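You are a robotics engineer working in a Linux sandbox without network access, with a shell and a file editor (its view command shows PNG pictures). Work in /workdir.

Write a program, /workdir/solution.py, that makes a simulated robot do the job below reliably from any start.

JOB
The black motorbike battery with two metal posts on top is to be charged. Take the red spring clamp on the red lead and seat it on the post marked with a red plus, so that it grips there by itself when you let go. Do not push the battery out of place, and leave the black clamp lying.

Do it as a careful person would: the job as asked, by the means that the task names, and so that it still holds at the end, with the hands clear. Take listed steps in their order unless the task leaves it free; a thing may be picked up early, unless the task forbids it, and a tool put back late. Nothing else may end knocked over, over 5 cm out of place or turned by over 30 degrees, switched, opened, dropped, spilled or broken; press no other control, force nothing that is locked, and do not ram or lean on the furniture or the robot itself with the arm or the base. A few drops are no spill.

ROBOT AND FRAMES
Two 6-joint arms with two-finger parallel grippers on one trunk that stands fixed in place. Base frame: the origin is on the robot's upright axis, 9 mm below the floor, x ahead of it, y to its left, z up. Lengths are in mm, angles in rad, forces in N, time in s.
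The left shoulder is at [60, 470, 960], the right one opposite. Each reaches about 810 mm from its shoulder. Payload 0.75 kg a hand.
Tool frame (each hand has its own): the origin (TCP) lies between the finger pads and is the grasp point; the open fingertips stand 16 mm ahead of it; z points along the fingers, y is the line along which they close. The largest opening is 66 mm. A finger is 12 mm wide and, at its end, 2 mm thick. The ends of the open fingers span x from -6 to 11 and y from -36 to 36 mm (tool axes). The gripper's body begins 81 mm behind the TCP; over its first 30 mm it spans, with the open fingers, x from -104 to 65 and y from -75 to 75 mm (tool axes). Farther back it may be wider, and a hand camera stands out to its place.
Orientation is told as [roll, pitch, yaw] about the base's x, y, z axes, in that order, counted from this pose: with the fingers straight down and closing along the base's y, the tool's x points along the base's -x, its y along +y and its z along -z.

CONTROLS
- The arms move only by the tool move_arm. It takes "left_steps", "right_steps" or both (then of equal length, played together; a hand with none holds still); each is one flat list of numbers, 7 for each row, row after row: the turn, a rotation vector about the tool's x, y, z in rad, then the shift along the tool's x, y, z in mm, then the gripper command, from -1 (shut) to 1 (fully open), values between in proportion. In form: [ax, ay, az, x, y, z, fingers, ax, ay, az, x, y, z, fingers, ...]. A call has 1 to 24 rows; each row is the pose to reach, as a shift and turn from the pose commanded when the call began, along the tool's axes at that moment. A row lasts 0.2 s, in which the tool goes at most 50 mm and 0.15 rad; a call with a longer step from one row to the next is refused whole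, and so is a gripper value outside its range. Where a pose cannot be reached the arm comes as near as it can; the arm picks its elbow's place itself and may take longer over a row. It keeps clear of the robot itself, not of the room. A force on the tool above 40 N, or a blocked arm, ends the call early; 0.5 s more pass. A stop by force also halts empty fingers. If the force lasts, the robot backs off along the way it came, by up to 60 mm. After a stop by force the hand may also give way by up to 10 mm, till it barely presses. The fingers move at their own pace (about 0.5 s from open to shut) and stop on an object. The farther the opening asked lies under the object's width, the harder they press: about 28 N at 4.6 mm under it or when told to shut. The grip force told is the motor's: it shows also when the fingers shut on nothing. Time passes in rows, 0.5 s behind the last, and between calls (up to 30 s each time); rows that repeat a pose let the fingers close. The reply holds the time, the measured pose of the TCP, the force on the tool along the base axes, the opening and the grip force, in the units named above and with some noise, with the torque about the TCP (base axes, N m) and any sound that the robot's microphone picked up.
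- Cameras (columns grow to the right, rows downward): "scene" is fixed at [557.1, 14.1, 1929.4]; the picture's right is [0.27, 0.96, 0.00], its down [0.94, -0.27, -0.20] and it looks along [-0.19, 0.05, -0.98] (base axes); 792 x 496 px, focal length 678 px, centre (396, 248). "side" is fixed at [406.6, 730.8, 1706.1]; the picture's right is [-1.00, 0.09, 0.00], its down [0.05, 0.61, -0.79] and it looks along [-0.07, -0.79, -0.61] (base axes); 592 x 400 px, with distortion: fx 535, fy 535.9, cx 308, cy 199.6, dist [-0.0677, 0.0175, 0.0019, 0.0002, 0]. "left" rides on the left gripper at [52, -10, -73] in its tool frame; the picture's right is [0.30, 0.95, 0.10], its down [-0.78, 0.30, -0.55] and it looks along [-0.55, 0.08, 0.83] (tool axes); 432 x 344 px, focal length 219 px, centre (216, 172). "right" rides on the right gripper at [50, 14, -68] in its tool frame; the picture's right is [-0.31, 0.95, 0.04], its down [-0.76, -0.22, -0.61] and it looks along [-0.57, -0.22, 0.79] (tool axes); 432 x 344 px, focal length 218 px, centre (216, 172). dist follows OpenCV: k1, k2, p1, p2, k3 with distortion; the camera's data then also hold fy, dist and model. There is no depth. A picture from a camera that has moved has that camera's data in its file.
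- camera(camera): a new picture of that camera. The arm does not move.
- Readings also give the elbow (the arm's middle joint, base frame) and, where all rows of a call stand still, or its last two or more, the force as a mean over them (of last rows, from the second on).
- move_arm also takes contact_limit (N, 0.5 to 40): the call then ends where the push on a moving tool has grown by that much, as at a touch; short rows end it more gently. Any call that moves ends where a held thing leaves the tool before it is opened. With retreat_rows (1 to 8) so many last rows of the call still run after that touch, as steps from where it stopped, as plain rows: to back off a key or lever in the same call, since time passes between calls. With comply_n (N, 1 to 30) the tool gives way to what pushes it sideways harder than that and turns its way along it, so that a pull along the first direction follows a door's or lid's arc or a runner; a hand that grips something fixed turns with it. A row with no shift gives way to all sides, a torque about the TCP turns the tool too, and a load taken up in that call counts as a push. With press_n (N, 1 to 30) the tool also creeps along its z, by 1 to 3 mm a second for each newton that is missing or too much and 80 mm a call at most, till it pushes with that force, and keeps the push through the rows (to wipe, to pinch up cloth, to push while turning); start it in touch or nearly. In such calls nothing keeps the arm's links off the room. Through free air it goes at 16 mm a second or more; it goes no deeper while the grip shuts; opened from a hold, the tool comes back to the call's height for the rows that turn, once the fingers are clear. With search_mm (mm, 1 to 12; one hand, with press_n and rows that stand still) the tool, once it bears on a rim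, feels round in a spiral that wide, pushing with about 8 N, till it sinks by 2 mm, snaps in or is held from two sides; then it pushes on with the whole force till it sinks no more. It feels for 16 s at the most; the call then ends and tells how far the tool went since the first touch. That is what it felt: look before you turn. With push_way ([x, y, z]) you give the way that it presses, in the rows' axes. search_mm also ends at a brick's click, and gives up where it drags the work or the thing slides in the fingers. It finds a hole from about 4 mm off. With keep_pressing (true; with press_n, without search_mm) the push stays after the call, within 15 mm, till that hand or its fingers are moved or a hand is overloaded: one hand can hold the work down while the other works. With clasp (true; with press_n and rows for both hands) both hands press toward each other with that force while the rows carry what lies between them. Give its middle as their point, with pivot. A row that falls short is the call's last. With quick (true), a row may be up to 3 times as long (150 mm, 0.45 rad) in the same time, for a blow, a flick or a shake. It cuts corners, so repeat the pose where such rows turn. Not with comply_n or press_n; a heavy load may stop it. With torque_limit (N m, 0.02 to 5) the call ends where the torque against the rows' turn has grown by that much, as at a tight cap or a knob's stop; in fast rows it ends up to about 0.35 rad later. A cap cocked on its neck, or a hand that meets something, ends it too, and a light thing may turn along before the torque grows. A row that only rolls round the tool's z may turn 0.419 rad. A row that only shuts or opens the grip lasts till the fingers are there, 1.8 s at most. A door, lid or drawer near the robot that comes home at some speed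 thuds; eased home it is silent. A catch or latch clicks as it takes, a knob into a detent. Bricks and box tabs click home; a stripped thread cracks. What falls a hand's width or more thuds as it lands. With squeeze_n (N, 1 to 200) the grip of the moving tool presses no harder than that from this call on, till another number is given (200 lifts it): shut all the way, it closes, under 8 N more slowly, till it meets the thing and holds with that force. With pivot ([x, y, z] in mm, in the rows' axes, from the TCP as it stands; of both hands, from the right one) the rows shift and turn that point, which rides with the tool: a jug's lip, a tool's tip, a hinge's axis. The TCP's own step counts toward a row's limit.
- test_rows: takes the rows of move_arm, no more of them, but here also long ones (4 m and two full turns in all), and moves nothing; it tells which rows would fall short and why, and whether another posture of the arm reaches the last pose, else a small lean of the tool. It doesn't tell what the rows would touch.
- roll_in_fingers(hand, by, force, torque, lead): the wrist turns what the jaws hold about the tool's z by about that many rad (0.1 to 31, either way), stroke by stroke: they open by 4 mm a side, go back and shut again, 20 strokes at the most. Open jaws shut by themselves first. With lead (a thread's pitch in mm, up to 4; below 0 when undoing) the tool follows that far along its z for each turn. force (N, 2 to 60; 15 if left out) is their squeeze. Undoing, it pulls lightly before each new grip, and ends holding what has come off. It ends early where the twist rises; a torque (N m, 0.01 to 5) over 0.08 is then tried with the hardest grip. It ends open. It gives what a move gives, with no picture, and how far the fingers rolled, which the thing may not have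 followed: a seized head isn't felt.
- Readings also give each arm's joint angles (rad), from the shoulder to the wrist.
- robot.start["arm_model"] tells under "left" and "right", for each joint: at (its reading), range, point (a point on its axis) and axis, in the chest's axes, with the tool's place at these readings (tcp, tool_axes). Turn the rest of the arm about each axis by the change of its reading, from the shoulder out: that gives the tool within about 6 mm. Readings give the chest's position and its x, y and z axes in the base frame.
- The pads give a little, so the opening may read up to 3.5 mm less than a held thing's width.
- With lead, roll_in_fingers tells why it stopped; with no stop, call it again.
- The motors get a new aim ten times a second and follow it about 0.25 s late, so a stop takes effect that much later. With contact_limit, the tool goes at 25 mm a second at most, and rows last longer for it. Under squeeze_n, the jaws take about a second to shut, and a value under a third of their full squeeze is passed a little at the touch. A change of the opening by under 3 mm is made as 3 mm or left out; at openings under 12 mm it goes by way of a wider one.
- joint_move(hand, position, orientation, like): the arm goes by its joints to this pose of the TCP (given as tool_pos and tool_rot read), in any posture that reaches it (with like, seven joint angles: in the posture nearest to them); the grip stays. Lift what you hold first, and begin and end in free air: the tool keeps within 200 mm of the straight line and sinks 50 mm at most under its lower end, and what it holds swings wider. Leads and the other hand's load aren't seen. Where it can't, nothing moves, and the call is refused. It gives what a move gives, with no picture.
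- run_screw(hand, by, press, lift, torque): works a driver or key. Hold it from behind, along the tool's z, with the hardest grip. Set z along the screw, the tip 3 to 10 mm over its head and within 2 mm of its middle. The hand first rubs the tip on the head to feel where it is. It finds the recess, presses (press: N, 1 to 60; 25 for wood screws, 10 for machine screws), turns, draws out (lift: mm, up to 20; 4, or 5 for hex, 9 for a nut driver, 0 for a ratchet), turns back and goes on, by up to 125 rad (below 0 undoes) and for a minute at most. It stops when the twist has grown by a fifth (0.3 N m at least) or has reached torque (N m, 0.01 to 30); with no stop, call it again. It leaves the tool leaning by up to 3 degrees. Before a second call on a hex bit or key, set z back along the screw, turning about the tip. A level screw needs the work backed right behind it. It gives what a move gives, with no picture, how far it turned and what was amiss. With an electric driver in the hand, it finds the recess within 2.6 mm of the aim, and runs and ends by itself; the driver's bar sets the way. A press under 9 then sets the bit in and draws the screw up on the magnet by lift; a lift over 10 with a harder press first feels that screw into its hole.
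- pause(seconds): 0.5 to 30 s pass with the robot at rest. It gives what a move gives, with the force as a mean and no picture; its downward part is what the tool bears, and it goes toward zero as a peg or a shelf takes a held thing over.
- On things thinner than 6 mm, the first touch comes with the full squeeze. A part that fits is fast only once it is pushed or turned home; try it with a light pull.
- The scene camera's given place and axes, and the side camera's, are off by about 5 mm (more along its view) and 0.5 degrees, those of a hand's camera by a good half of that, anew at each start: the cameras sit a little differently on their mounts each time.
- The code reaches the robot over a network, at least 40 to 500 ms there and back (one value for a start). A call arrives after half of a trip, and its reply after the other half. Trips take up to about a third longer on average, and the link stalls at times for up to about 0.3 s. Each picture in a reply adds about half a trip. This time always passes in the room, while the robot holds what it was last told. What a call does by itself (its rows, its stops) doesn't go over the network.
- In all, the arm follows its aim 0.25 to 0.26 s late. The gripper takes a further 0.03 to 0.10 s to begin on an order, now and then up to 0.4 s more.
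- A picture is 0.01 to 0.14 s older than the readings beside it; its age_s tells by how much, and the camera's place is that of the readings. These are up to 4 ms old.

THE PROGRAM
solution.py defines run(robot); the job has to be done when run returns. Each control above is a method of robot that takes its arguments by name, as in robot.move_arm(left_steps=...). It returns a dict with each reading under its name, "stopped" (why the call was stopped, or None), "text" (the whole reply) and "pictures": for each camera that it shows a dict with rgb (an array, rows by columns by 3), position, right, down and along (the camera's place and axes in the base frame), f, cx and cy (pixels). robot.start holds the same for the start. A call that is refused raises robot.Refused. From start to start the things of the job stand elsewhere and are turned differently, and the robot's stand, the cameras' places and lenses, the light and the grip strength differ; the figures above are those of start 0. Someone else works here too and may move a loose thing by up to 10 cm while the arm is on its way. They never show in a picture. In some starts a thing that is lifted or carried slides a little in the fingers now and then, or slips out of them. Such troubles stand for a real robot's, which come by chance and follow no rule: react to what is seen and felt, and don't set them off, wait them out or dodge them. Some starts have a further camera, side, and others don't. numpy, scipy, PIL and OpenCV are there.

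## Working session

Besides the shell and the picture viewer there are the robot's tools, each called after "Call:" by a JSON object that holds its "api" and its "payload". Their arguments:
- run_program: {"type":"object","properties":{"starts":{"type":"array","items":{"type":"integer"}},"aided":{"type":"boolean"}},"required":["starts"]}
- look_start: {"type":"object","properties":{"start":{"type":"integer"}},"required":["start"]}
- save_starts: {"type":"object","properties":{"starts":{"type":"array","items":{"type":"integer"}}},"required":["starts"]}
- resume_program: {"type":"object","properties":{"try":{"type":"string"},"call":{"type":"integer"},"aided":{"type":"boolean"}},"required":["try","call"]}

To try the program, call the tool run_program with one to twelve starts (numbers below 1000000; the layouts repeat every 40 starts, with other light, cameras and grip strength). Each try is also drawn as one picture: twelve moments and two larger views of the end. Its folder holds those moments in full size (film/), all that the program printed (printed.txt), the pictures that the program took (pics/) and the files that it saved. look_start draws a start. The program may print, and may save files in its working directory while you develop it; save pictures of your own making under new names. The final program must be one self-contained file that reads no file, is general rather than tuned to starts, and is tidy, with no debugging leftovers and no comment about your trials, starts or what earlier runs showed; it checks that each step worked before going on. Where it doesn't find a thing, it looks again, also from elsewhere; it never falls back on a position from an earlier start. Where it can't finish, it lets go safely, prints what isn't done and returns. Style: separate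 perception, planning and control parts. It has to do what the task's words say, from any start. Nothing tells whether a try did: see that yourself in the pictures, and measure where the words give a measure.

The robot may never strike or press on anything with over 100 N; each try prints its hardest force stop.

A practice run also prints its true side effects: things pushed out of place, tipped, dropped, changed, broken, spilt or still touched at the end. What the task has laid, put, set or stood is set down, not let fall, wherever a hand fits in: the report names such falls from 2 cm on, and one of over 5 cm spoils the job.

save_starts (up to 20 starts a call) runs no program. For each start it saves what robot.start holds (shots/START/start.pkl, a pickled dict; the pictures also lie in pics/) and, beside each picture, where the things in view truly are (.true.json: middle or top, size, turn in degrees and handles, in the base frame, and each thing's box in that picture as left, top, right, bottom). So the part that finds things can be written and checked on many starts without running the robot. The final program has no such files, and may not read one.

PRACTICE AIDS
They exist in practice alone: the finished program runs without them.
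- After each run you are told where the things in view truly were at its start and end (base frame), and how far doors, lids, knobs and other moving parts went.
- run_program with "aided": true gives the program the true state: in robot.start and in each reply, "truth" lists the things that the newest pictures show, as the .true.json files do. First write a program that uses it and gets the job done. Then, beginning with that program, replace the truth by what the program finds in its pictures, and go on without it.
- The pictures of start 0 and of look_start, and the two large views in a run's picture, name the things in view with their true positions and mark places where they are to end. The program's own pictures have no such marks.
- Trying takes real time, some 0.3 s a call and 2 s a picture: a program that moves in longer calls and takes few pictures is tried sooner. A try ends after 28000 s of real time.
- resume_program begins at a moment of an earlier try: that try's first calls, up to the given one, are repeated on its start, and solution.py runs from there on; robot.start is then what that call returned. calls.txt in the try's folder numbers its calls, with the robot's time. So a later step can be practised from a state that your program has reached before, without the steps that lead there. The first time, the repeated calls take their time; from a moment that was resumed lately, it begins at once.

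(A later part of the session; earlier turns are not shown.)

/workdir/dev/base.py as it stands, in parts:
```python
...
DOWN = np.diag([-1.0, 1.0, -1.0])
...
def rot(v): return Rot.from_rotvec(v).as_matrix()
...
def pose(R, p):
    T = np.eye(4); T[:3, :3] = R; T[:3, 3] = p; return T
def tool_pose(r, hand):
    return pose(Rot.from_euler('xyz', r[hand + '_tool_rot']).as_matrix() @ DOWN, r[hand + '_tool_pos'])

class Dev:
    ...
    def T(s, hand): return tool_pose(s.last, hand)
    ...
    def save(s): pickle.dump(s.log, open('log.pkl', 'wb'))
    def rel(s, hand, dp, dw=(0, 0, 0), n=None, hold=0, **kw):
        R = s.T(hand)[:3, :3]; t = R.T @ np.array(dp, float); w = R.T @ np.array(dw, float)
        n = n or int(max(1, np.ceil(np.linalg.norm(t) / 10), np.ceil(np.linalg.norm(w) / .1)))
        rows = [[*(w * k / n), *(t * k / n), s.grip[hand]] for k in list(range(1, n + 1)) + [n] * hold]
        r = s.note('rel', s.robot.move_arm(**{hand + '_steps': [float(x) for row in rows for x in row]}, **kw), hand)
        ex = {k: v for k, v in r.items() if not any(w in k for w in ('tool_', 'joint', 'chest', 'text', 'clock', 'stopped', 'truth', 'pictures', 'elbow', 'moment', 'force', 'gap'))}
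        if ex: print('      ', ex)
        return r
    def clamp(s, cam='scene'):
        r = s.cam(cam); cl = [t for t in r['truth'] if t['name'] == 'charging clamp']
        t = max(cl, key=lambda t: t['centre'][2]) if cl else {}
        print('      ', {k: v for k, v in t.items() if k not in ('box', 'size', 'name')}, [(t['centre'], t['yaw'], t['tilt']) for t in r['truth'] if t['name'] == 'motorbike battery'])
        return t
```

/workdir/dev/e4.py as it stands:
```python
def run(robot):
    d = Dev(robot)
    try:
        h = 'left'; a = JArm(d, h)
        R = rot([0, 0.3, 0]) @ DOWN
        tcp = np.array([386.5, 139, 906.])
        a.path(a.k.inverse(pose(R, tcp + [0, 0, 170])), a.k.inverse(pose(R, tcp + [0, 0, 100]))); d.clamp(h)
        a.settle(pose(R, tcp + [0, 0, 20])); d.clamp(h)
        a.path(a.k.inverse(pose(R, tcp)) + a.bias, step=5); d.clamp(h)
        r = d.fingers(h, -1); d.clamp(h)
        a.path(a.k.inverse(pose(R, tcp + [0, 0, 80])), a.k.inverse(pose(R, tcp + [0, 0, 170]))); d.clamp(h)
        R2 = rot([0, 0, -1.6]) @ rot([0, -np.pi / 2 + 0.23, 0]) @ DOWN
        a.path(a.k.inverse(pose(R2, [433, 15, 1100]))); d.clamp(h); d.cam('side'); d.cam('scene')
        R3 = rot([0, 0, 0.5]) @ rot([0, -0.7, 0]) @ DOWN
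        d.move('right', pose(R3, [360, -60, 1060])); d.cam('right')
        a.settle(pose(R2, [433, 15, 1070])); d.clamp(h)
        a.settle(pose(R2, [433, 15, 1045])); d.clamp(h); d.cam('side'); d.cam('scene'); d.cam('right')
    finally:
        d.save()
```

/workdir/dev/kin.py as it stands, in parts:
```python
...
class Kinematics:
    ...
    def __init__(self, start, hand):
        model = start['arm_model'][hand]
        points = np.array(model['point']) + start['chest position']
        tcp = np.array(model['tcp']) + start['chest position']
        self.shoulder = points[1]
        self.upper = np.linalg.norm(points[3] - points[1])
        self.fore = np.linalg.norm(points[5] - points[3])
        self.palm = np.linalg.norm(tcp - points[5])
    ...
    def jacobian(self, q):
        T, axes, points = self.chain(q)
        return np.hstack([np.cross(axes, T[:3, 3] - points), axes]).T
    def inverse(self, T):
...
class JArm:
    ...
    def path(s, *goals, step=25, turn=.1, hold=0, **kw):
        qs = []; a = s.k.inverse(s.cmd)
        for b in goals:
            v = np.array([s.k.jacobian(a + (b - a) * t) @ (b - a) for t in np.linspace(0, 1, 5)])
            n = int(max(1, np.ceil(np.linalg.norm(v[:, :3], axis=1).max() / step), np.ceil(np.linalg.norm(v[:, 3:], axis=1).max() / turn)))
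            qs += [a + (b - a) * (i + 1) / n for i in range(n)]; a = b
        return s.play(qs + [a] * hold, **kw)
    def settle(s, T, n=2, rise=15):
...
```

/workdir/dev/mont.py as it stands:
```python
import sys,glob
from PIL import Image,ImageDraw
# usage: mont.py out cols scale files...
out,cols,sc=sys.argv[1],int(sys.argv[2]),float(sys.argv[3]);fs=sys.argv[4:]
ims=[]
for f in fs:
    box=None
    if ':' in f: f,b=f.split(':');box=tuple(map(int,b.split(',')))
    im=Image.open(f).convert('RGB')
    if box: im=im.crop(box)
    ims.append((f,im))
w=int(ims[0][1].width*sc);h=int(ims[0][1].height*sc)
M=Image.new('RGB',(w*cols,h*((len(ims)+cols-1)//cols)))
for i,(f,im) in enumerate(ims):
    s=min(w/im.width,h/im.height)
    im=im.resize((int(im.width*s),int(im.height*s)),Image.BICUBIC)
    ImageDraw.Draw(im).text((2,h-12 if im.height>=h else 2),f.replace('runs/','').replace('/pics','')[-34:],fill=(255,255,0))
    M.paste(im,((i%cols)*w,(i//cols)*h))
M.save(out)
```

Call:
{"api": "run_program", "payload": {"starts": [2], "aided": true}}

```text
start 2: the program ran to its end; ended at 36 s after 27 calls; force stops 0; side effects: none; picture: runs/011_start2/film.png
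truly, at the start (base frame, mm): charging clamp middle [419.0, 142.0, 894.0], turned -90.0 degrees; motorbike battery middle [487.0, 5.0, 954.0], turned -174.0 degrees; charging clamp middle [420.0, 262.0, 894.0], turned -90.0 degrees; clean spark plug middle [466.0, -519.0, 895.0], turned 45.0 degrees; battery pack middle [442.0, -259.0, 912.0], turned -86.0 degrees; sooty spark plug middle [545.0, -560.0, 895.0], turned 20.0 degrees; black charging lead middle [577.0, 340.0, 890.0]; battery pack middle [571.0, -272.0, 912.0], turned -89.0 degrees; red charging lead middle [623.0, 91.0, 890.0]; spark plug tester switch middle [689.0, -545.0, 943.0], turned to 0.0 degrees (shut 0.0, open 90.0)
truly, at the end (base frame, mm): charging clamp middle [419.0, 139.0, 894.0], turned -94.0 degrees; motorbike battery middle [487.0, 5.0, 954.0], turned -174.0 degrees; red charging lead middle [622.0, 90.0, 890.0]; battery pack middle [442.0, -259.0, 912.0], turned -86.0 degrees; charging clamp middle [420.0, 262.0, 894.0], turned -90.0 degrees; charger mode dial middle [694.0, 102.0, 971.0], turned to 0.0 degrees (shut 0.0, open 90.0); electrics bench first drawer middle [587.0, 91.0, 767.0], slid to 0.0 (shut 0.0, open 440.0); battery charger switch middle [695.0, 175.0, 943.0], turned to 0.0 degrees (shut 0.0, open 90.0); battery pack middle [571.0, -272.0, 912.0], turned -89.0 degrees; tool pack charger switch middle [692.0, -175.0, 943.0], turned to 0.0 degrees (shut 0.0, open 90.0); black charging lead middle [577.0, 340.0, 890.0]; electrics bench second drawer middle [585.0, 91.0, 661.0], slid to 0.0 (shut 0.0, open 440.0)
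truly, parts that move: spark plug tester switch turns from 0 (shut) to 90 (open) degrees: 0 at the start, 0 to 0 on the way, 0 at the end; electrics bench first drawer slides from 0 (shut) to 440 (open) mm: 0 at the start, 0 to 0 on the way, 0 at the end; charger mode dial turns from 0 (shut) to 90 (open) degrees: 0 at the start, 0 to 0 on the way, 0 at the end; battery charger switch turns from 0 (shut) to 90 (open) degrees: 0 at the start, 0 to 0 on the way, 0 at the end; electrics bench second drawer slides from 0 (shut) to 440 (open) mm: 0 at the start, 0 to 0 on the way, 0 at the end; tool pack charger switch turns from 0 (shut) to 90 (open) degrees: 0 at the start, 0 to 0 on the way, 0 at the end; electrics bench third drawer slides from 0 (shut) to 440 (open) mm: 0 at the start, 0 to 0 on the way, 0 at the end
'tilt': 94, 'foot_top_z': [882.0, 906.0]} [([487.0, 5.0, 954.0], -174.0, 0)]
3 play 5.1 [388.4, 138.4, 932.1] [-0.014, 0.297, 0.002] F [2.4, -0.7, 5.7] gap 66.1 0.0 None [] None
4 play 7.7 [386.5, 139.5, 926.5] [-0.002, 0.297, 0.0] F [3.8, -2.1, 6.6] gap 66.1 0.0 None [] None
5 cam left
       {'centre': [419.0, 142.0, 894.0], 'yaw': -90.0, 'tilt': 94, 'foot_top_z': [882.0, 906.0]} [([487.0, 5.0, 954.0], -174.0, 0)]
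6 play 9.4 [386.3, 139.2, 906.5] [0.0, 0.297, -0.002] F [3.7, -2.6, 6.6] gap 66.1 0.0 None [] None
7 cam left
       {'centre': [419.0, 142.0, 894.0], 'yaw': -90.0, 'tilt': 94, 'foot_top_z': [882.0, 906.0]} [([487.0, 5.0, 954.0], -174.0, 0)]
8 fingers 11.3 [385.3, 138.7, 904.8] [0.005, 0.3, -0.002] F [-9.6, 9.5, 3.8] gap 21.4 26.2 None [] None
9 cam left
       {'centre': [419.0, 143.0, 894.0], 'yaw': -92.0, 'tilt': 94, 'foot_top_z': [882.0, 906.0]} [([487.0, 5.0, 954.0], -174.0, 0)]
10 play 13.5 [389.4, 135.2, 1011.3] [0.009, 0.311, 0.002] F [4.9, -3.4, 4.1] gap 0.0 20.6 stopped in row 6 (left hand): the held thing left the tool; the commanded pose is now the measured one [] None
11 cam left
       {'centre': [419.0, 139.0, 894.0], 'yaw': -94.0, 'tilt': 94, 'foot_top_z': [882.0, 906.0]} [([487.0, 5.0, 954.0], -174.0, 0)]
12 play 19.0 [397.6, 14.5, 1057.1] [-0.742, -0.939, -1.01] F [18.1, -13.5, 1.6] gap 0.0 20.6 None [] None
13 play 21.0 [433.4, 12.7, 1082.2] [-0.096, -1.318, -1.513] F [18.1, -13.6, 0.1] gap 0.0 20.3 None [] None
14 cam left
       {'centre': [419.0, 139.0, 894.0], 'yaw': -94.0, 'tilt': 94, 'foot_top_z': [882.0, 906.0]} [([487.0, 5.0, 954.0], -174.0, 0)]
15 cam side
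16 cam scene
17 move 25.0 [357.7, -63.4, 1054.1] [-0.022, -0.684, 0.506] F [-7.4, -14.4, -4.3] gap 66.1 0.0 None [] None
18 cam right
19 play 27.3 [430.1, 15.0, 1067.2] [0.032, -1.332, -1.642] F [3.5, 0.1, 5.9] gap 0.0 20.6 None [] None
20 play 30.3 [433.3, 15.4, 1069.7] [0.009, -1.342, -1.609] F [3.1, -0.2, 6.1] gap 0.0 20.4 None [] None
21 cam left
       {'centre': [419.0, 139.0, 894.0], 'yaw': -94.0, 'tilt': 94, 'foot_top_z': [882.0, 906.0]} [([487.0, 5.0, 954.0], -174.0, 0)]
22 play 32.8 [433.6, 14.6, 1045.8] [-0.003, -1.337, -1.593] F [2.6, -1.1, 4.9] gap 0.0 20.2 None [] None
23 play 35.6 [432.3, 15.0, 1044.2] [-0.005, -1.342, -1.601] F [2.6, -0.7, 5.8] gap 0.0 20.3 None [] None
24 cam left
       {'centre': [419.0, 139.0, 894.0], 'yaw': -94.0, 'tilt': 94, 'foot_top_z': [882.0, 906.0]} [([487.0, 5.0, 954.0], -174.0, 0)]
25 cam side
26 cam scene
27 cam right
```

```bash
cd /workdir; p=runs/011_start2/pics; python3 dev/mont.py /tmp/a.png 3 1.2 $(ls $p/*.png | sed -n '7p;8p;9p;10p;14p;15p;16p;17p;18p')
```

```text
(no output)
```

View /tmp/a.png

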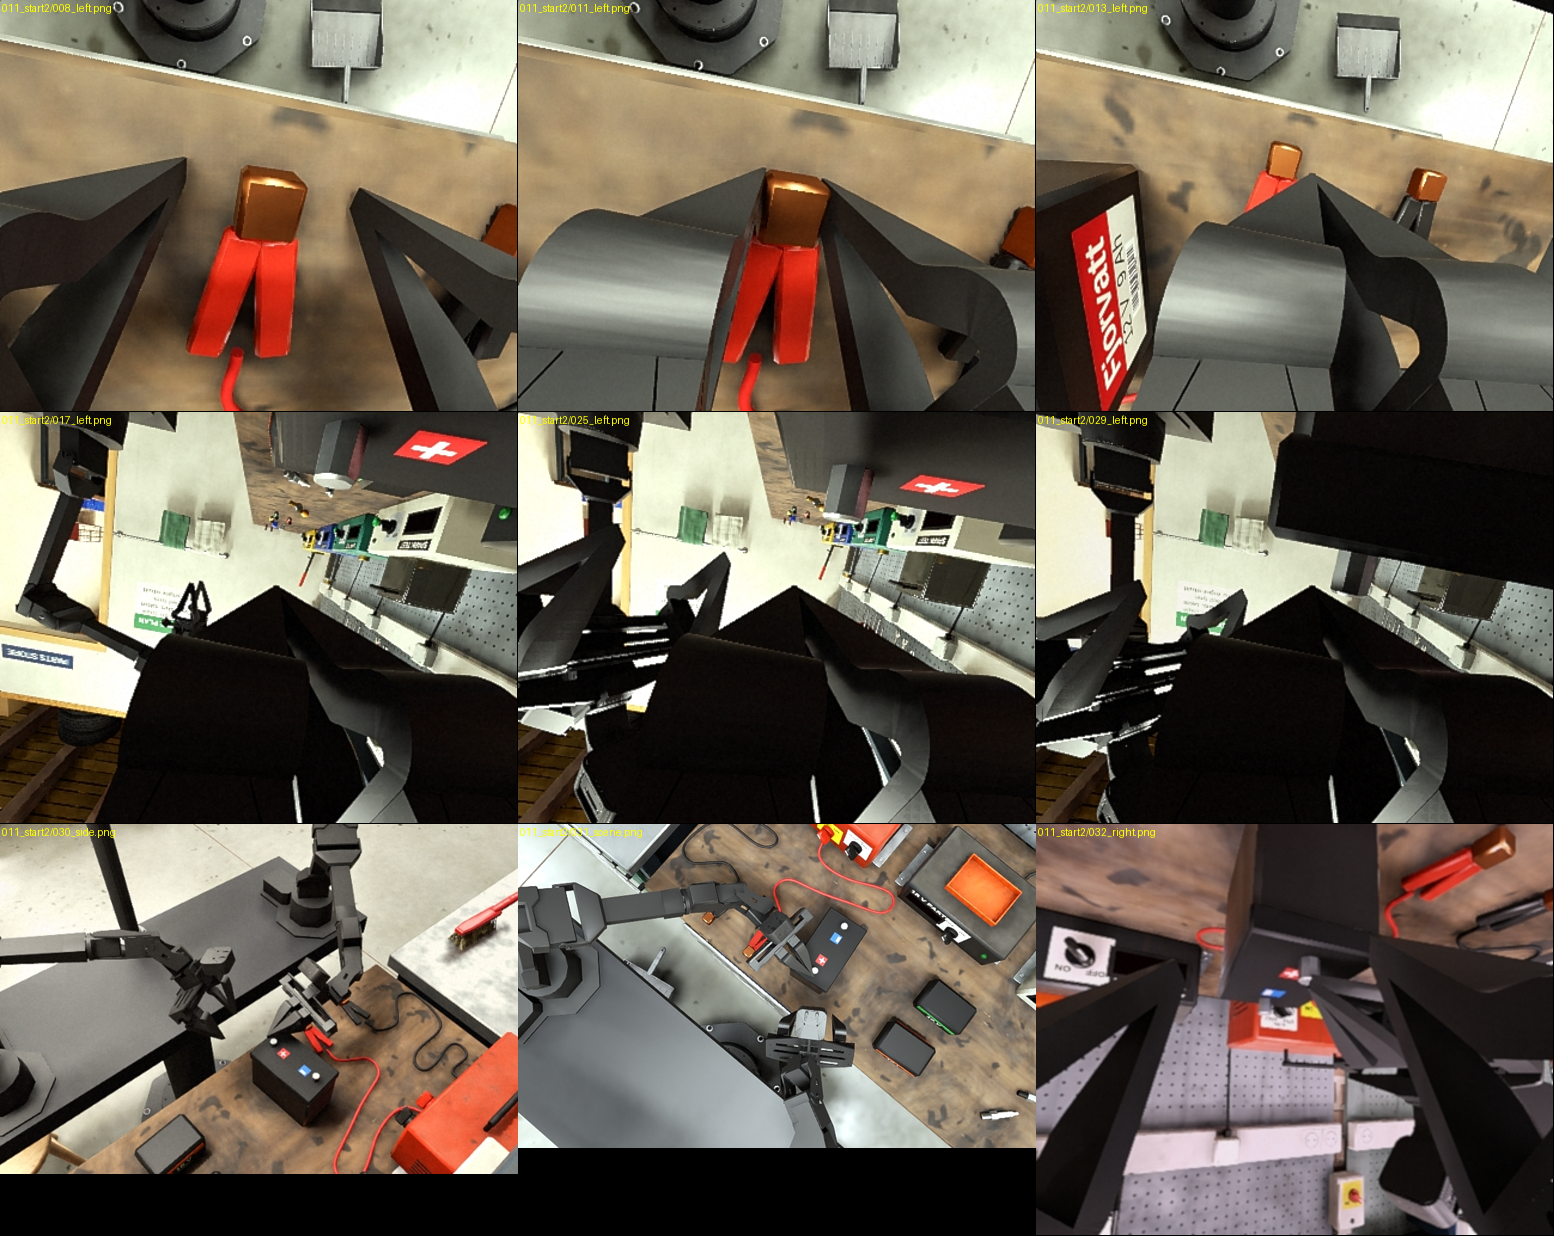

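```bash
cd /workdir/dev; cat > e3.py <<'E'
def run(robot):
    d = Dev(robot)
    try:
        h = 'left'
        d.rel(h, [0, 0, 20]); d.clamp(h)
        for i in range(8):
            d.rel(h, [0, 0, 15]); d.clamp(h)
    finally:
        d.save()
E
cat base.py e3.py > ../solution.py
```

```text
(no output)
```

Call:
{"api": "resume_program", "payload": {"try": "011_start2", "call": 8, "aided": true}}

```text
start 2: the program ran to its end; ended at 22 s after 18 calls; force stops 0; side effects: none; picture: runs/012_start2/film.png
truly, at the start (base frame, mm): charging clamp middle [419.0, 142.0, 894.0], turned -90.0 degrees; motorbike battery middle [487.0, 5.0, 954.0], turned -174.0 degrees; charging clamp middle [420.0, 262.0, 894.0], turned -90.0 degrees; clean spark plug middle [466.0, -519.0, 895.0], turned 45.0 degrees; battery pack middle [442.0, -259.0, 912.0], turned -86.0 degrees; sooty spark plug middle [545.0, -560.0, 895.0], turned 20.0 degrees; black charging lead middle [577.0, 340.0, 890.0]; battery pack middle [571.0, -272.0, 912.0], turned -89.0 degrees; red charging lead middle [623.0, 91.0, 890.0]; spark plug tester switch middle [689.0, -545.0, 943.0], turned to 0.0 degrees (shut 0.0, open 90.0)
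truly, at the end (base frame, mm): charging clamp middle [420.0, 149.0, 894.0], turned -97.0 degrees; motorbike battery middle [487.0, 5.0, 954.0], turned -174.0 degrees; charging clamp middle [420.0, 262.0, 894.0], turned -90.0 degrees; red charging lead middle [622.0, 91.0, 890.0]; black charging lead middle [577.0, 340.0, 890.0]; clean spark plug middle [466.0, -519.0, 895.0], turned 45.0 degrees; charger mode dial middle [694.0, 102.0, 971.0], turned to 0.0 degrees (shut 0.0, open 90.0); battery charger switch middle [695.0, 175.0, 943.0], turned to 0.0 degrees (shut 0.0, open 90.0); electrics bench first drawer middle [587.0, 91.0, 767.0], slid to 0.0 (shut 0.0, open 440.0); battery pack middle [442.0, -259.0, 912.0], turned -86.0 degrees; sooty spark plug middle [545.0, -560.0, 895.0], turned 20.0 degrees; electrics bench second drawer middle [585.0, 91.0, 661.0], slid to 0.0 (shut 0.0, open 440.0); battery pack middle [571.0, -272.0, 912.0], turned -89.0 degrees; spark plug tester switch middle [689.0, -545.0, 943.0], turned to 0.0 degrees (shut 0.0, open 90.0); tool pack charger switch middle [692.0, -175.0, 943.0], turned to 0.0 degrees (shut 0.0, open 90.0)
truly, parts that move: spark plug tester switch turns from 0 (shut) to 90 (open) degrees: 0 at the start, 0 to 0 on the way, 0 at the end; electrics bench first drawer slides from 0 (shut) to 440 (open) mm: 0 at the start, 0 to 0 on the way, 0 at the end; charger mode dial turns from 0 (shut) to 90 (open) degrees: 0 at the start, 0 to 0 on the way, 0 at the end; battery charger switch turns from 0 (shut) to 90 (open) degrees: 0 at the start, 0 to 0 on the way, 0 at the end; electrics bench second drawer slides from 0 (shut) to 440 (open) mm: 0 at the start, 0 to 0 on the way, 0 at the end; tool pack charger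 switch turns from 0 (shut) to 90 (open) degrees: 0 at the start, 0 to 0 on the way, 0 at the end; electrics bench third drawer slides from 0 (shut) to 440 (open) mm: 0 at the start, 0 to 0 on the way, 0 at the end
1 rel 12.3 [383.7, 140.6, 914.6] [0.025, 0.314, 0.005] F [-11.2, 11.0, -4.7] gap 21.4 26.2 None [] None
2 cam left
       {'centre': [418.0, 145.0, 904.0], 'yaw': -92.0, 'tilt': 95, 'foot_top_z': [891.0, 917.0]} [([487.0, 5.0, 954.0], -174.0, 0)]
3 rel 13.4 [383.3, 141.0, 924.0] [0.032, 0.325, 0.005] F [-7.3, 6.8, -7.4] gap 21.4 26.1 None [] None
4 cam left
       {'centre': [417.0, 145.0, 913.0], 'yaw': -92.0, 'tilt': 95, 'foot_top_z': [899.0, 927.0]} [([487.0, 5.0, 954.0], -174.0, 0)]
5 rel 14.5 [383.2, 141.2, 934.6] [0.04, 0.331, 0.007] F [-3.3, 2.3, -7.7] gap 21.4 25.9 None [] None
6 cam left
       {'centre': [417.0, 145.0, 923.0], 'yaw': -91.0, 'tilt': 96, 'foot_top_z': [909.0, 937.0]} [([487.0, 5.0, 954.0], -174.0, 0)]
7 rel 16.4 [383.7, 140.9, 945.9] [0.046, 0.335, 0.01] F [11.3, -9.4, 5.0] gap 0.0 20.7 stopped in row 2 (left hand): the held thing left the tool; the commanded pose is now the measured one [] None
8 cam left
       {'centre': [420.0, 149.0, 894.0], 'yaw': -97.0, 'tilt': 94, 'foot_top_z': [882.0, 906.0]} [([487.0, 5.0, 954.0], -174.0, 0)]
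9 rel 17.6 [382.4, 142.3, 954.4] [0.054, 0.346, 0.011] F [-8.2, 7.8, -7.7] gap 0.0 20.6 None [] None
10 cam left
       {'centre': [420.0, 149.0, 894.0], 'yaw': -97.0, 'tilt': 94, 'foot_top_z': [882.0, 906.0]} [([487.0, 5.0, 954.0], -174.0, 0)]
11 rel 18.7 [382.5, 142.3, 967.9] [0.056, 0.347, 0.011] F [-6.3, 6.2, -7.4] gap 0.0 20.6 None [] None
12 cam left
       {'centre': [420.0, 149.0, 894.0], 'yaw': -97.0, 'tilt': 94, 'foot_top_z': [882.0, 906.0]} [([487.0, 5.0, 954.0], -174.0, 0)]
13 rel 19.8 [382.9, 141.7, 983.1] [0.056, 0.347, 0.012] F [-6.6, 4.8, -6.9] gap 0.0 20.1 None [] None
14 cam left
       {'centre': [420.0, 149.0, 894.0], 'yaw': -97.0, 'tilt': 94, 'foot_top_z': [882.0, 906.0]} [([487.0, 5.0, 954.0], -174.0, 0)]
15 rel 20.9 [382.9, 141.9, 999.2] [0.054, 0.346, 0.011] F [-9.0, 7.2, -8.3] gap 0.0 20.4 None [] None
16 cam left
       {'centre': [420.0, 149.0, 894.0], 'yaw': -97.0, 'tilt': 94, 'foot_top_z': [882.0, 906.0]} [([487.0, 5.0, 954.0], -174.0, 0)]
17 rel 22.1 [382.1, 142.4, 1016.2] [0.051, 0.344, 0.009] F [-11.3, 9.1, -9.1] gap 0.0 20.7 None [] None
18 cam left
       {'centre': [420.0, 149.0, 894.0], 'yaw': -97.0, 'tilt': 94, 'foot_top_z': [882.0, 906.0]} [([487.0, 5.0, 954.0], -174.0, 0)]
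```

```bash
cd /workdir; p=runs/012_start2/pics; python3 dev/mont.py /tmp/a.png 3 0.9 $(ls $p/*.png | head -9)
```

```text
(no output)
```

View /tmp/a.png

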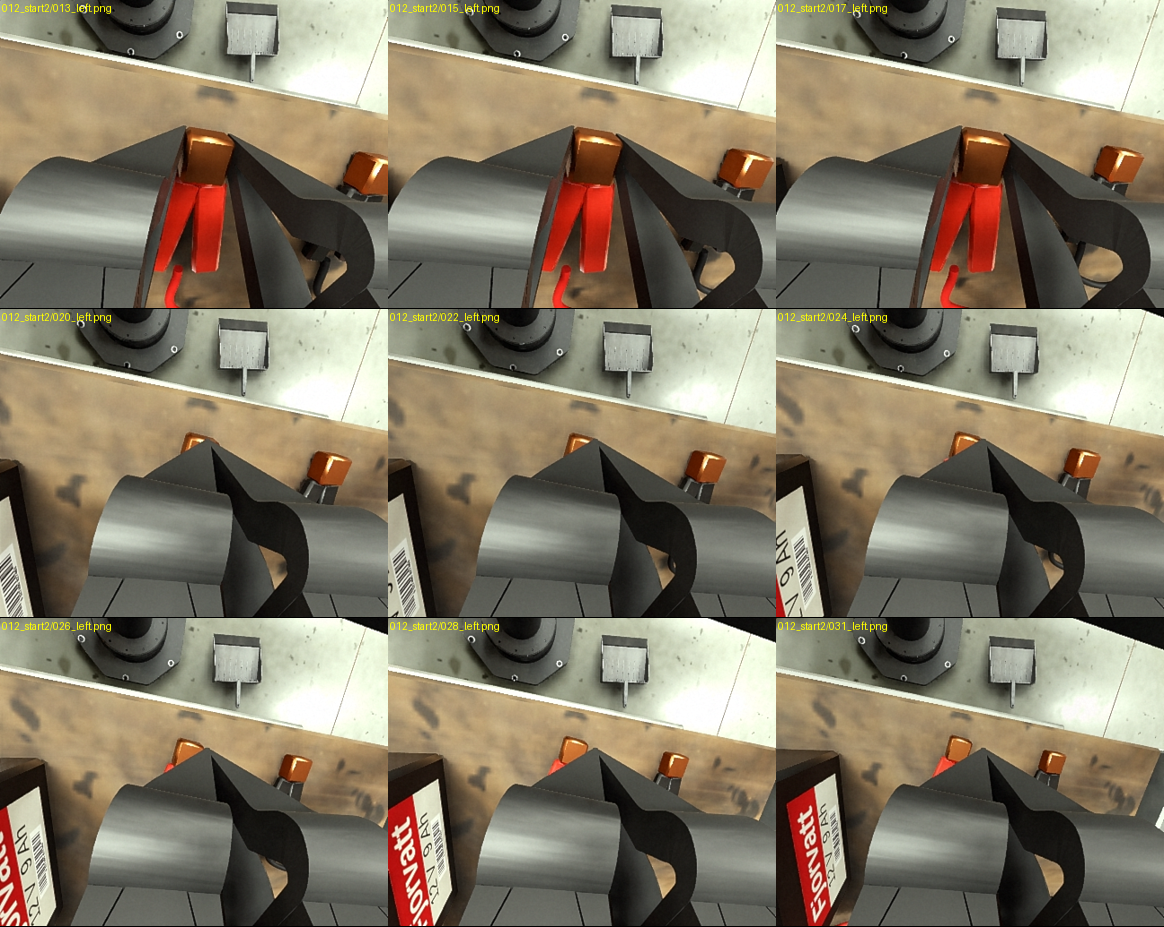

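```bash
cd /workdir/dev; python3 - <<'E'
import pickle
s=pickle.load(open('../shots/2/start.pkl','rb'))
open('model.py','w').write('MODEL = '+repr({k:s[k] for k in ('arm_model','chest position')})+'\n')
E
sed -e "s/R = rot(\[0, 0.3, 0\]) @ DOWN/R = rot([0, 0, -0.04]) @ rot([0, 0.3, 0]) @ DOWN; d.fingers(h, 1)/; s/386.5, 139, 906./387.5, 138, 906./" -e "s/rot(\[0, 0, -1.6\])/rot([0, 0, -0.3])/; s/433, 15, /428, 0, /" e4.py > e6.py; cat base.py model.py kin.py e6.py > ../solution.py
```

```text
(no output)
```

Call:
{"api": "resume_program", "payload": {"try": "011_start2", "call": 10, "aided": true}}

```text
start 2: the program ran to its end; ended at 51 s after 27 calls; force stops 1, the hardest at 40 N; side effects: none; picture: runs/013_start2/film.png
truly, at the start (base frame, mm): charging clamp middle [419.0, 142.0, 894.0], turned -90.0 degrees; motorbike battery middle [487.0, 5.0, 954.0], turned -174.0 degrees; charging clamp middle [420.0, 262.0, 894.0], turned -90.0 degrees; clean spark plug middle [466.0, -519.0, 895.0], turned 45.0 degrees; battery pack middle [442.0, -259.0, 912.0], turned -86.0 degrees; sooty spark plug middle [545.0, -560.0, 895.0], turned 20.0 degrees; black charging lead middle [577.0, 340.0, 890.0]; battery pack middle [571.0, -272.0, 912.0], turned -89.0 degrees; red charging lead middle [623.0, 91.0, 890.0]; spark plug tester switch middle [689.0, -545.0, 943.0], turned to 0.0 degrees (shut 0.0, open 90.0)
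truly, at the end (base frame, mm): charging clamp middle [424.0, -18.0, 1085.0], turned -112.0 degrees; motorbike battery middle [487.0, 5.0, 954.0], turned -174.0 degrees; red charging lead middle [579.0, 30.0, 981.0]; battery pack middle [442.0, -259.0, 912.0], turned -86.0 degrees; battery pack middle [571.0, -272.0, 912.0], turned -89.0 degrees; charger mode dial middle [694.0, 102.0, 971.0], turned to 0.0 degrees (shut 0.0, open 90.0); charging clamp middle [420.0, 262.0, 894.0], turned -90.0 degrees; tool pack charger switch middle [692.0, -175.0, 943.0], turned to 0.0 degrees (shut 0.0, open 90.0); electrics bench first drawer middle [587.0, 91.0, 767.0], slid to 0.0 (shut 0.0, open 440.0); battery charger switch middle [695.0, 175.0, 943.0], turned to 0.0 degrees (shut 0.0, open 90.0); black charging lead middle [577.0, 340.0, 890.0]; electrics bench second drawer middle [585.0, 91.0, 661.0], slid to 0.0 (shut 0.0, open 440.0)
truly, parts that move: spark plug tester switch turns from 0 (shut) to 90 (open) degrees: 0 at the start, 0 to 0 on the way, 0 at the end; electrics bench first drawer slides from 0 (shut) to 440 (open) mm: 0 at the start, 0 to 0 on the way, 0 at the end; battery charger switch turns from 0 (shut) to 90 (open) degrees: 0 at the start, 0 to 0 on the way, 0 at the end; charger mode dial turns from 0 (shut) to 90 (open) degrees: 0 at the start, 0 to 0 on the way, 0 at the end; electrics bench second drawer slides from 0 (shut) to 440 (open) mm: 0 at the start, 0 to 0 on the way, 0 at the end; electrics bench third drawer slides from 0 (shut) to 440 (open) mm: 0 at the start, 0 to 0 on the way, 0 at the end; tool pack charger switch turns from 0 (shut) to 90 (open) degrees: 0 at the start, 0 to 0 on the way, 0 at the end
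: 94, 'foot_top_z': [882.0, 906.0]} [([487.0, 5.0, 954.0], -174.0, 0)]
4 play 20.1 [389.0, 138.2, 935.4] [-0.012, 0.283, -0.042] F [3.9, -2.9, 5.8] gap 66.1 0.0 None [] None
5 play 22.8 [387.9, 137.7, 926.2] [-0.002, 0.302, -0.04] F [3.8, -2.5, 6.3] gap 66.1 0.1 None [] None
6 cam left
       {'centre': [418.0, 143.0, 894.0], 'yaw': -92.0, 'tilt': 94, 'foot_top_z': [882.0, 906.0]} [([487.0, 5.0, 954.0], -174.0, 0)]
7 play 24.5 [387.2, 137.5, 906.2] [-0.002, 0.302, -0.038] F [4.0, -2.4, 5.9] gap 66.1 0.0 None [] None
8 cam left
       {'centre': [418.0, 143.0, 894.0], 'yaw': -92.0, 'tilt': 94, 'foot_top_z': [882.0, 906.0]} [([487.0, 5.0, 954.0], -174.0, 0)]
9 fingers 26.4 [387.0, 137.5, 904.9] [0.002, 0.302, -0.041] F [11.6, -8.1, 10.6] gap 21.4 26.1 None [] None
10 cam left
       {'centre': [419.0, 142.0, 894.0], 'yaw': -92.0, 'tilt': 94, 'foot_top_z': [882.0, 906.0]} [([487.0, 5.0, 954.0], -174.0, 0)]
11 play 28.8 [385.9, 139.4, 1079.2] [-0.004, 0.295, -0.042] F [-22.8, 18.8, -14.3] gap 21.4 26.3 None [] None
12 cam left
       {'centre': [417.0, 142.0, 1069.0], 'yaw': -90.0, 'tilt': 93, 'foot_top_z': [1057.0, 1080.0]} [([487.0, 5.0, 954.0], -174.0, 0)]
13 play 34.1 [430.0, -2.4, 1083.9] [0.075, -1.32, -0.365] F [9.2, -21.0, -0.9] gap 21.4 26.0 None [] None
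14 cam left
       {'centre': [436.0, -12.0, 1121.0], 'yaw': -110.0, 'tilt': 2, 'foot_top_z': [1077.0, 1165.0]} [([487.0, 5.0, 954.0], -174.0, 0)]
15 cam side
16 cam scene
17 move 38.3 [377.5, -93.4, 1064.7] [-0.033, -0.68, 0.443] F [7.4, 9.9, 4.6] gap 65.3 0.1 stopped in row 15 (right hand): the force on the tool passed its limit at 40 N (the readings are from after the stop) (hand on the other arm); the commanded pose is now the measured one [] None
18 cam right
19 play 40.9 [447.1, 17.9, 1058.2] [0.112, -1.325, -0.353] F [1.7, 0.6, 7.9] gap 21.4 26.0 None [] None
20 play 44.3 [443.7, 11.9, 1063.4] [-0.039, -1.33, -0.221] F [11.9, -0.8, 6.8] gap 21.4 25.9 None [] None
21 cam left
       {'centre': [450.0, 3.0, 1100.0], 'yaw': -108.0, 'tilt': 1, 'foot_top_z': [1057.0, 1144.0]} [([487.0, 5.0, 954.0], -174.0, 0)]
22 play 47.2 [434.9, 8.5, 1051.6] [-0.058, -1.342, -0.229] F [11.5, 9.2, 8.4] gap 21.4 26.3 None [] None
23 play 50.2 [419.1, -8.2, 1048.3] [-0.019, -1.346, -0.302] F [8.6, 7.5, 10.4] gap 21.2 25.2 None [] None
24 cam left
       {'centre': [424.0, -18.0, 1086.0], 'yaw': -112.0, 'tilt': 2, 'foot_top_z': [1042.0, 1129.0]} [([487.0, 5.0, 954.0], -174.0, 0)]
25 cam side
26 cam scene
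27 cam right
```

```bash
cd /workdir/dev; cat >> kin.py <<'E'
    def push(s, T, F, K=np.array([150, 145, 300, 50, 50, 20.])):
        goal = s.k.inverse(T); J = s.k.jacobian(goal)
        return s.path(goal + s.bias - J[2] / 1000 * F / K, step=4, hold=3)
E
cat > e7.py <<'E'
def run(robot):
    d = Dev(robot)
    try:
        h = 'left'; a = JArm(d, h)
        R2 = rot([0, 0, -0.3]) @ rot([0, -np.pi / 2 + 0.23, 0]) @ DOWN
        p = np.array([427, 9.6, 1028])
        a.settle(pose(R2, p + [0, 0, 30])); d.clamp(h)
        for off in (10, 8, 6, 4, 2, 0):
            o = np.array([0, off, 0])
            a.settle(pose(R2, p + o + [0, 0, 6])); d.clamp(h)
            a.push(pose(R2, p + o), 0)
            for F in (10, 17, 24):
                r = a.push(pose(R2, p + o), F)
                if 'heard' in r: break
            d.clamp(h)
            if 'heard' in r: break
            a.push(pose(R2, p + o), 0)
    finally:
        d.save()
E
cat base.py model.py kin.py e7.py > ../solution.py
```

```text
(no output)
```

Call:
{"api": "resume_program", "payload": {"try": "013_start2", "call": 23, "aided": true}}

```text
start 2: the program ran to its end; ended at 161 s after 57 calls; force stops 2, the hardest at 40 N; side effects: none; picture: runs/014_start2/film.png
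truly, at the start (base frame, mm): charging clamp middle [419.0, 142.0, 894.0], turned -90.0 degrees; motorbike battery middle [487.0, 5.0, 954.0], turned -174.0 degrees; charging clamp middle [420.0, 262.0, 894.0], turned -90.0 degrees; clean spark plug middle [466.0, -519.0, 895.0], turned 45.0 degrees; battery pack middle [442.0, -259.0, 912.0], turned -86.0 degrees; sooty spark plug middle [545.0, -560.0, 895.0], turned 20.0 degrees; black charging lead middle [577.0, 340.0, 890.0]; battery pack middle [571.0, -272.0, 912.0], turned -89.0 degrees; red charging lead middle [623.0, 91.0, 890.0]; spark plug tester switch middle [689.0, -545.0, 943.0], turned to 0.0 degrees (shut 0.0, open 90.0)
truly, at the end (base frame, mm): charging clamp middle [380.0, 160.0, 894.0], turned -114.0 degrees; motorbike battery middle [487.0, 5.0, 954.0], turned -174.0 degrees; red charging lead middle [606.0, 85.0, 890.0]; battery pack middle [442.0, -259.0, 912.0], turned -86.0 degrees; charging clamp middle [420.0, 262.0, 894.0], turned -90.0 degrees; charger mode dial middle [694.0, 102.0, 971.0], turned to 0.0 degrees (shut 0.0, open 90.0); clean spark plug middle [466.0, -519.0, 895.0], turned 45.0 degrees; electrics bench first drawer middle [587.0, 91.0, 767.0], slid to 0.0 (shut 0.0, open 440.0); battery pack middle [571.0, -272.0, 912.0], turned -89.0 degrees; tool pack charger switch middle [692.0, -175.0, 943.0], turned to 0.0 degrees (shut 0.0, open 90.0); battery charger switch middle [695.0, 175.0, 943.0], turned to 0.0 degrees (shut 0.0, open 90.0); sooty spark plug middle [545.0, -560.0, 895.0], turned 20.0 degrees; black charging lead middle [577.0, 340.0, 890.0]; electrics bench second drawer middle [585.0, 91.0, 661.0], slid to 0.0 (shut 0.0, open 440.0); spark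 plug tester switch middle [689.0, -545.0, 943.0], turned to 0.0 degrees (shut 0.0, open 90.0)
truly, parts that move: spark plug tester switch turns from 0 (shut) to 90 (open) degrees: 0 at the start, 0 to 0 on the way, 0 at the end; electrics bench first drawer slides from 0 (shut) to 440 (open) mm: 0 at the start, 0 to 0 on the way, 0 at the end; battery charger switch turns from 0 (shut) to 90 (open) degrees: 0 at the start, 0 to 0 on the way, 0 at the end; charger mode dial turns from 0 (shut) to 90 (open) degrees: 0 at the start, 0 to 0 on the way, 0 at the end; electrics bench second drawer slides from 0 (shut) to 440 (open) mm: 0 at the start, 0 to 0 on the way, 0 at the end; electrics bench third drawer slides from 0 (shut) to 440 (open) mm: 0 at the start, 0 to 0 on the way, 0 at the end; tool pack charger switch turns from 0 (shut) to 90 (open) degrees: 0 at the start, 0 to 0 on the way, 0 at the end
425.4, 11.7, 1010.8] [-0.084, -1.311, -0.22] F [0.4, -1.8, 21.4] gap 66.1 0.1 None [] None
37 play 114.5 [425.0, 10.9, 1010.4] [-0.122, -1.307, -0.185] F [-0.2, -1.7, 30.0] gap 66.1 0.0 None [] None
38 cam left
       {'centre': [380.0, 160.0, 894.0], 'yaw': -114.0, 'tilt': 94, 'foot_top_z': [882.0, 906.0]} [([487.0, 5.0, 954.0], -174.0, 0)]
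39 play 119.8 [426.6, 14.3, 1012.8] [0.08, -1.318, -0.376] F [-0.4, 1.8, -2.2] gap 66.1 0.0 None [] None
40 play 122.8 [426.8, 11.6, 1033.8] [-0.012, -1.338, -0.288] F [2.8, -2.0, 5.2] gap 66.1 0.0 None [] None
41 play 125.6 [427.3, 12.7, 1033.9] [-0.002, -1.342, -0.298] F [2.1, -2.9, 6.0] gap 66.1 0.0 None [] None
42 cam left
       {'centre': [380.0, 160.0, 894.0], 'yaw': -114.0, 'tilt': 94, 'foot_top_z': [882.0, 906.0]} [([487.0, 5.0, 954.0], -174.0, 0)]
43 play 127.3 [426.5, 11.3, 1026.0] [0.037, -1.341, -0.337] F [0.1, 3.3, 2.3] gap 66.1 0.0 None [] None
44 play 130.3 [425.3, 9.4, 1011.8] [0.002, -1.316, -0.304] F [-0.2, -1.2, 11.4] gap 65.9 0.1 None [] None
45 play 132.7 [424.8, 8.5, 1010.9] [-0.07, -1.314, -0.234] F [0.5, -4.2, 19.3] gap 65.9 0.0 None [] None
46 play 135.2 [424.5, 7.5, 1010.4] [-0.12, -1.311, -0.187] F [2.2, -3.4, 30.6] gap 66.1 0.1 None [] None
47 cam left
       {'centre': [380.0, 160.0, 894.0], 'yaw': -114.0, 'tilt': 94, 'foot_top_z': [882.0, 906.0]} [([487.0, 5.0, 954.0], -174.0, 0)]
48 play 140.5 [425.8, 10.1, 1013.4] [0.085, -1.321, -0.386] F [3.4, -7.8, -0.4] gap 66.1 0.0 None [] None
49 play 143.5 [426.8, 9.4, 1034.3] [0.01, -1.342, -0.312] F [1.7, 0.8, 4.6] gap 66.1 0.1 None [] None
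50 play 146.3 [426.6, 9.3, 1033.2] [-0.009, -1.341, -0.292] F [1.9, 1.2, 4.1] gap 66.1 0.0 None [] None
51 cam left
       {'centre': [380.0, 160.0, 894.0], 'yaw': -114.0, 'tilt': 94, 'foot_top_z': [882.0, 906.0]} [([487.0, 5.0, 954.0], -174.0, 0)]
52 play 148.0 [426.9, 9.1, 1028.4] [-0.001, -1.34, -0.297] F [2.9, -2.4, 5.8] gap 66.1 0.0 None [] None
53 play 151.0 [426.1, 8.2, 1011.6] [-0.007, -1.316, -0.291] F [1.2, -4.5, 13.3] gap 66.1 0.1 None [] None
54 play 153.4 [425.8, 7.7, 1011.3] [-0.061, -1.311, -0.24] F [-0.4, -1.2, 20.6] gap 65.9 0.0 None [] None
55 play 155.8 [425.2, 6.3, 1010.4] [-0.121, -1.307, -0.183] F [-2.9, 3.8, 28.9] gap 66.1 0.1 None [] None
56 cam left
       {'centre': [380.0, 160.0, 894.0], 'yaw': -114.0, 'tilt': 94, 'foot_top_z': [882.0, 906.0]} [([487.0, 5.0, 954.0], -174.0, 0)]
57 play 161.1 [426.6, 9.2, 1013.1] [0.101, -1.316, -0.396] F [1.4, -0.5, -1.6] gap 66.1 0.1 None [] None
```

```bash
cd /workdir; grep -v ' cam ' runs/014_start2/printed.txt | cut -c1-120 | head -24
```

```text
1 play 35.8 [425.7, 12.5, 1083.8] [-0.171, -1.375, -0.143] F [1.4, -0.2, 5.8] gap 66.1 0.1 None [] None
2 play 38.2 [427.2, 9.8, 1058.0] [-0.016, -1.341, -0.283] F [1.6, -1.0, 5.5] gap 66.1 0.0 None [] None
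       {'centre': [380.0, 160.0, 894.0], 'yaw': -114.0, 'tilt': 94, 'foot_top_z': [882.0, 906.0]} [([487.0, 5.0, 954.0],
4 play 40.8 [426.5, 20.1, 1034.2] [0.026, -1.342, -0.323] F [0.4, -2.5, 6.0] gap 66.1 0.1 None [] None
5 play 43.6 [427.7, 19.1, 1034.2] [-0.012, -1.341, -0.291] F [2.8, -2.4, 6.7] gap 66.1 0.1 None [] None
       {'centre': [380.0, 160.0, 894.0], 'yaw': -114.0, 'tilt': 94, 'foot_top_z': [882.0, 906.0]} [([487.0, 5.0, 954.0],
7 play 45.3 [427.2, 20.4, 1027.4] [0.002, -1.339, -0.305] F [2.6, -1.9, 5.0] gap 66.1 0.1 None [] None
8 play 48.1 [426.0, 19.9, 1011.7] [-0.007, -1.314, -0.29] F [-2.7, 5.1, 12.7] gap 65.9 0.0 None [] None
9 play 50.5 [425.8, 18.7, 1011.1] [-0.063, -1.311, -0.236] F [-3.2, 4.7, 21.5] gap 65.9 0.1 None [] None
10 play 52.9 [425.2, 17.7, 1010.3] [-0.12, -1.307, -0.183] F [-3.1, 5.3, 28.9] gap 66.1 0.1 None [] None
       {'centre': [380.0, 160.0, 894.0], 'yaw': -114.0, 'tilt': 94, 'foot_top_z': [882.0, 906.0]} [([487.0, 5.0, 954.0],
12 play 58.2 [426.5, 20.0, 1013.8] [0.07, -1.321, -0.365] F [1.4, -0.9, -0.8] gap 66.1 0.1 None [] None
13 play 61.2 [426.5, 18.2, 1034.3] [0.005, -1.339, -0.304] F [2.1, -2.3, 5.4] gap 66.1 0.0 None [] None
14 play 64.0 [427.5, 17.7, 1032.9] [-0.018, -1.34, -0.281] F [1.4, -2.3, 6.2] gap 66.1 0.1 None [] None
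       {'centre': [380.0, 160.0, 894.0], 'yaw': -114.0, 'tilt': 94, 'foot_top_z': [882.0, 906.0]} [([487.0, 5.0, 954.0],
16 play 65.7 [426.7, 17.5, 1028.6] [0.014, -1.34, -0.314] F [1.6, -1.8, 5.2] gap 66.1 0.0 None [] None
17 play 68.5 [425.4, 16.0, 1011.7] [-0.005, -1.316, -0.295] F [-0.8, -2.0, 12.1] gap 65.9 0.1 None [] None
18 play 71.0 [425.1, 15.4, 1011.1] [-0.065, -1.312, -0.237] F [-0.9, -1.5, 22.2] gap 65.9 0.1 None [] None
19 play 73.4 [424.7, 14.5, 1010.5] [-0.112, -1.309, -0.194] F [-2.6, 3.8, 30.2] gap 66.1 0.0 None [] None
       {'centre': [380.0, 160.0, 894.0], 'yaw': -114.0, 'tilt': 94, 'foot_top_z': [882.0, 906.0]} [([487.0, 5.0, 954.0],
21 play 78.7 [426.3, 17.4, 1013.1] [0.103, -1.318, -0.398] F [-1.2, 5.9, -1.2] gap 66.1 0.1 None [] None
22 play 81.7 [426.1, 15.0, 1033.8] [0.012, -1.342, -0.309] F [2.4, -3.0, 5.7] gap 66.1 0.1 None [] None
23 play 84.5 [428.1, 15.6, 1034.3] [0.005, -1.339, -0.309] F [2.3, -2.1, 5.4] gap 66.1 0.0 None [] None
       {'centre': [380.0, 160.0, 894.0], 'yaw': -114.0, 'tilt': 94, 'foot_top_z': [882.0, 906.0]} [([487.0, 5.0, 954.0],
```

```bash
cd /workdir; python3 -c "
import pickle
L=pickle.load(open('runs/014_start2/log.pkl','rb'));print(L[0][1]['text'][:230], L[0][1]['text'][-250:], list(L[0][1]))"; paste <(head -25 runs/013_start2/calls.txt) <(head -25 runs/014_start2/calls.txt)
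```

```text
clock: 33.4
left_tool_pos: [440.2, -7.2, 1113.0]
left_tool_rot: [-0.096, -1.388, -0.147]
left_force: [9.4, -21.6, 1.1]
left_moment: [0.03, 0.11, 0.32]
left_finger_gap: 0.0
left_grip_force: 0.0
left_joint angles: [1.155, 0.417, 0.0 , 1.899, 0.002]
right_elbow: [16.9, -470.0, 1263.0]
left joints allow a turn about the tool's z of: [4.712, -1.222]
chest position: [0.1, 0.0, 960.1]
chest axes: [[1.0, 0.0, 0.0], [0.0, 1.0, 0.0], [0.0, 0.0, 1.0]]
stops so far: 2, the hardest at 40 N ['stopped', 'text', 'clock', 'left_tool_pos', 'left_tool_rot', 'left_force', 'left_moment', 'left_finger_gap', 'left_grip_force', 'left_joint angles', 'left_elbow', 'right_tool_pos', 'right_tool_rot', 'right_force', 'right_moment', 'right_finger_gap', 'right_grip_force', 'right_joint angles', 'right_elbow', "left joints allow a turn about the tool's z of", 'chest position', 'chest axes', 'stops so far', 'truth', 'pictures', 'arm_model']
1 2.4 s move_arm	1 2.4 s move_arm
2 2.5 s camera	2 2.5 s camera
3 5.1 s move_arm	3 5.1 s move_arm
4 7.7 s move_arm	4 7.7 s move_arm
5 7.8 s camera	5 7.8 s camera
6 9.4 s move_arm	6 9.4 s move_arm
7 9.5 s camera	7 9.5 s camera
8 11.3 s move_arm	8 11.3 s move_arm
9 11.4 s camera	9 11.4 s camera
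10 13.4 s move_arm	10 14.0 s move_arm
11 15.2 s move_arm	11 15.8 s move_arm
12 17.4 s move_arm	12 17.0 s move_arm
13 17.5 s camera	13 17.1 s camera
14 20.1 s move_arm	14 19.7 s move_arm
15 22.8 s move_arm	15 22.3 s move_arm
16 22.9 s camera	16 22.4 s camera
17 24.5 s move_arm	17 24.0 s move_arm
18 24.6 s camera	18 24.1 s camera
19 26.4 s move_arm	19 25.9 s move_arm
20 26.6 s camera	20 26.0 s camera
21 28.8 s move_arm	21 28.1 s move_arm
22 28.9 s camera	22 28.2 s camera
23 34.1 s move_arm	23 33.4 s move_arm
24 34.2 s camera	24 35.8 s move_arm
25 34.3 s camera	25 38.2 s move_arm
```

```bash
cd /workdir/dev; cat > an2.py <<'E'
exec(open('base.py').read())
from PIL import Image
np.set_printoptions(precision=2,suppress=True,linewidth=200)
out=[]
for s in range(20):
    d=pickle.load(open(f'../shots/{s}/start.pkl','rb'))
    for h in ('left','right'):
        p=d['pictures'][h];C=np.linalg.inv(tool_pose(d,h))@pose(np.array([p['right'],p['down'],p['along']]).T,p['position'])
        if s<10: print(s,h,C[:3,3].round(1),C[:3,0],C[:3,2],p['f'],p.get('dist'))
        im=cv2.resize(p['rgb'],None,fx=1,fy=1).copy()
        for P in [(6,33,16),(-6,33,16),(6,-33,16),(-6,-33,16)]:
            q=C[:3,:3].T@(P-C[:3,3]);cv2.circle(im,(int(p['cx']+p['f']*q[0]/q[2]),int(p['cy']+p['f']*q[1]/q[2])),2,(0,255,0),-1)
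        out.append(im[70:270,40:400])
Image.fromarray(np.vstack([np.hstack(out[i:i+4]) for i in range(0,20,4)])).save('/tmp/a.png')
E
python3 an2.py
```

```text
0 left [ 52.1  -8.5 -73.9] [0.3  0.95 0.1 ] [-0.55  0.08  0.83] 218.8 None
0 right [ 50.7  14.1 -68.3] [-0.31  0.95  0.04] [-0.57 -0.22  0.79] 217.6 None
1 left [ 52.9 -10.6 -75.4] [ 0.17  0.98 -0.04] [-0.64  0.14  0.75] 233.4 None
1 right [ 51.8  16.3 -67.4] [-0.25  0.97  0.06] [-0.58 -0.2   0.79] 225.0 None
2 left [ 47.7 -14.9 -74.4] [ 0.2   0.98 -0.03] [-0.53  0.13  0.84] 223.8 None
2 right [ 43.9  18.1 -69.6] [-0.13  0.99  0.01] [-0.62 -0.09  0.78] 239.2 None
3 left [ 49.2 -16.8 -74.1] [0.16 0.99 0.01] [-0.62  0.09  0.78] 231.2 None
3 right [ 47.2  13.7 -68.6] [-0.18  0.98  0.02] [-0.64 -0.13  0.76] 243.1 None
4 left [ 50.3  -6.4 -73.2] [0.34 0.94 0.03] [-0.6   0.19  0.77] 221.5 None
4 right [ 46.8   9.2 -68.8] [-0.23  0.97  0.1 ] [-0.59 -0.22  0.77] 228.9 None
5 left [ 49.6  -7.4 -70.5] [ 0.26  0.96 -0.  ] [-0.57  0.16  0.8 ] 247.7 None
5 right [ 49.7  10.1 -68.4] [-0.22  0.97  0.01] [-0.57 -0.14  0.81] 221.7 None
6 left [ 48.8  -5.9 -70.8] [0.23 0.97 0.03] [-0.55  0.11  0.83] 203.4 None
6 right [ 51.8   8.9 -73.5] [-0.17  0.99  0.03] [-0.56 -0.12  0.82] 229.3 None
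7 left [ 51.1 -13.9 -71.3] [ 0.26  0.96 -0.07] [-0.49  0.2   0.85] 203.4 None
7 right [ 49.4  18.9 -70.5] [-0.26  0.96 -0.07] [-0.59 -0.1   0.8 ] 247.5 None
8 left [ 54.4 -13.9 -72.6] [ 0.26  0.97 -0.02] [-0.53  0.16  0.83] 226.5 None
8 right [ 51.4  11.1 -73.1] [-0.22  0.97  0.09] [-0.56 -0.2   0.8 ] 237.3 None
9 left [ 48.4 -11.6 -74.8] [ 0.16  0.99 -0.03] [-0.6   0.12  0.79] 233.0 None
9 right [ 56.1  10.4 -70.8] [-0.3   0.95 -0.03] [-0.55 -0.15  0.82] 254.1 None
```

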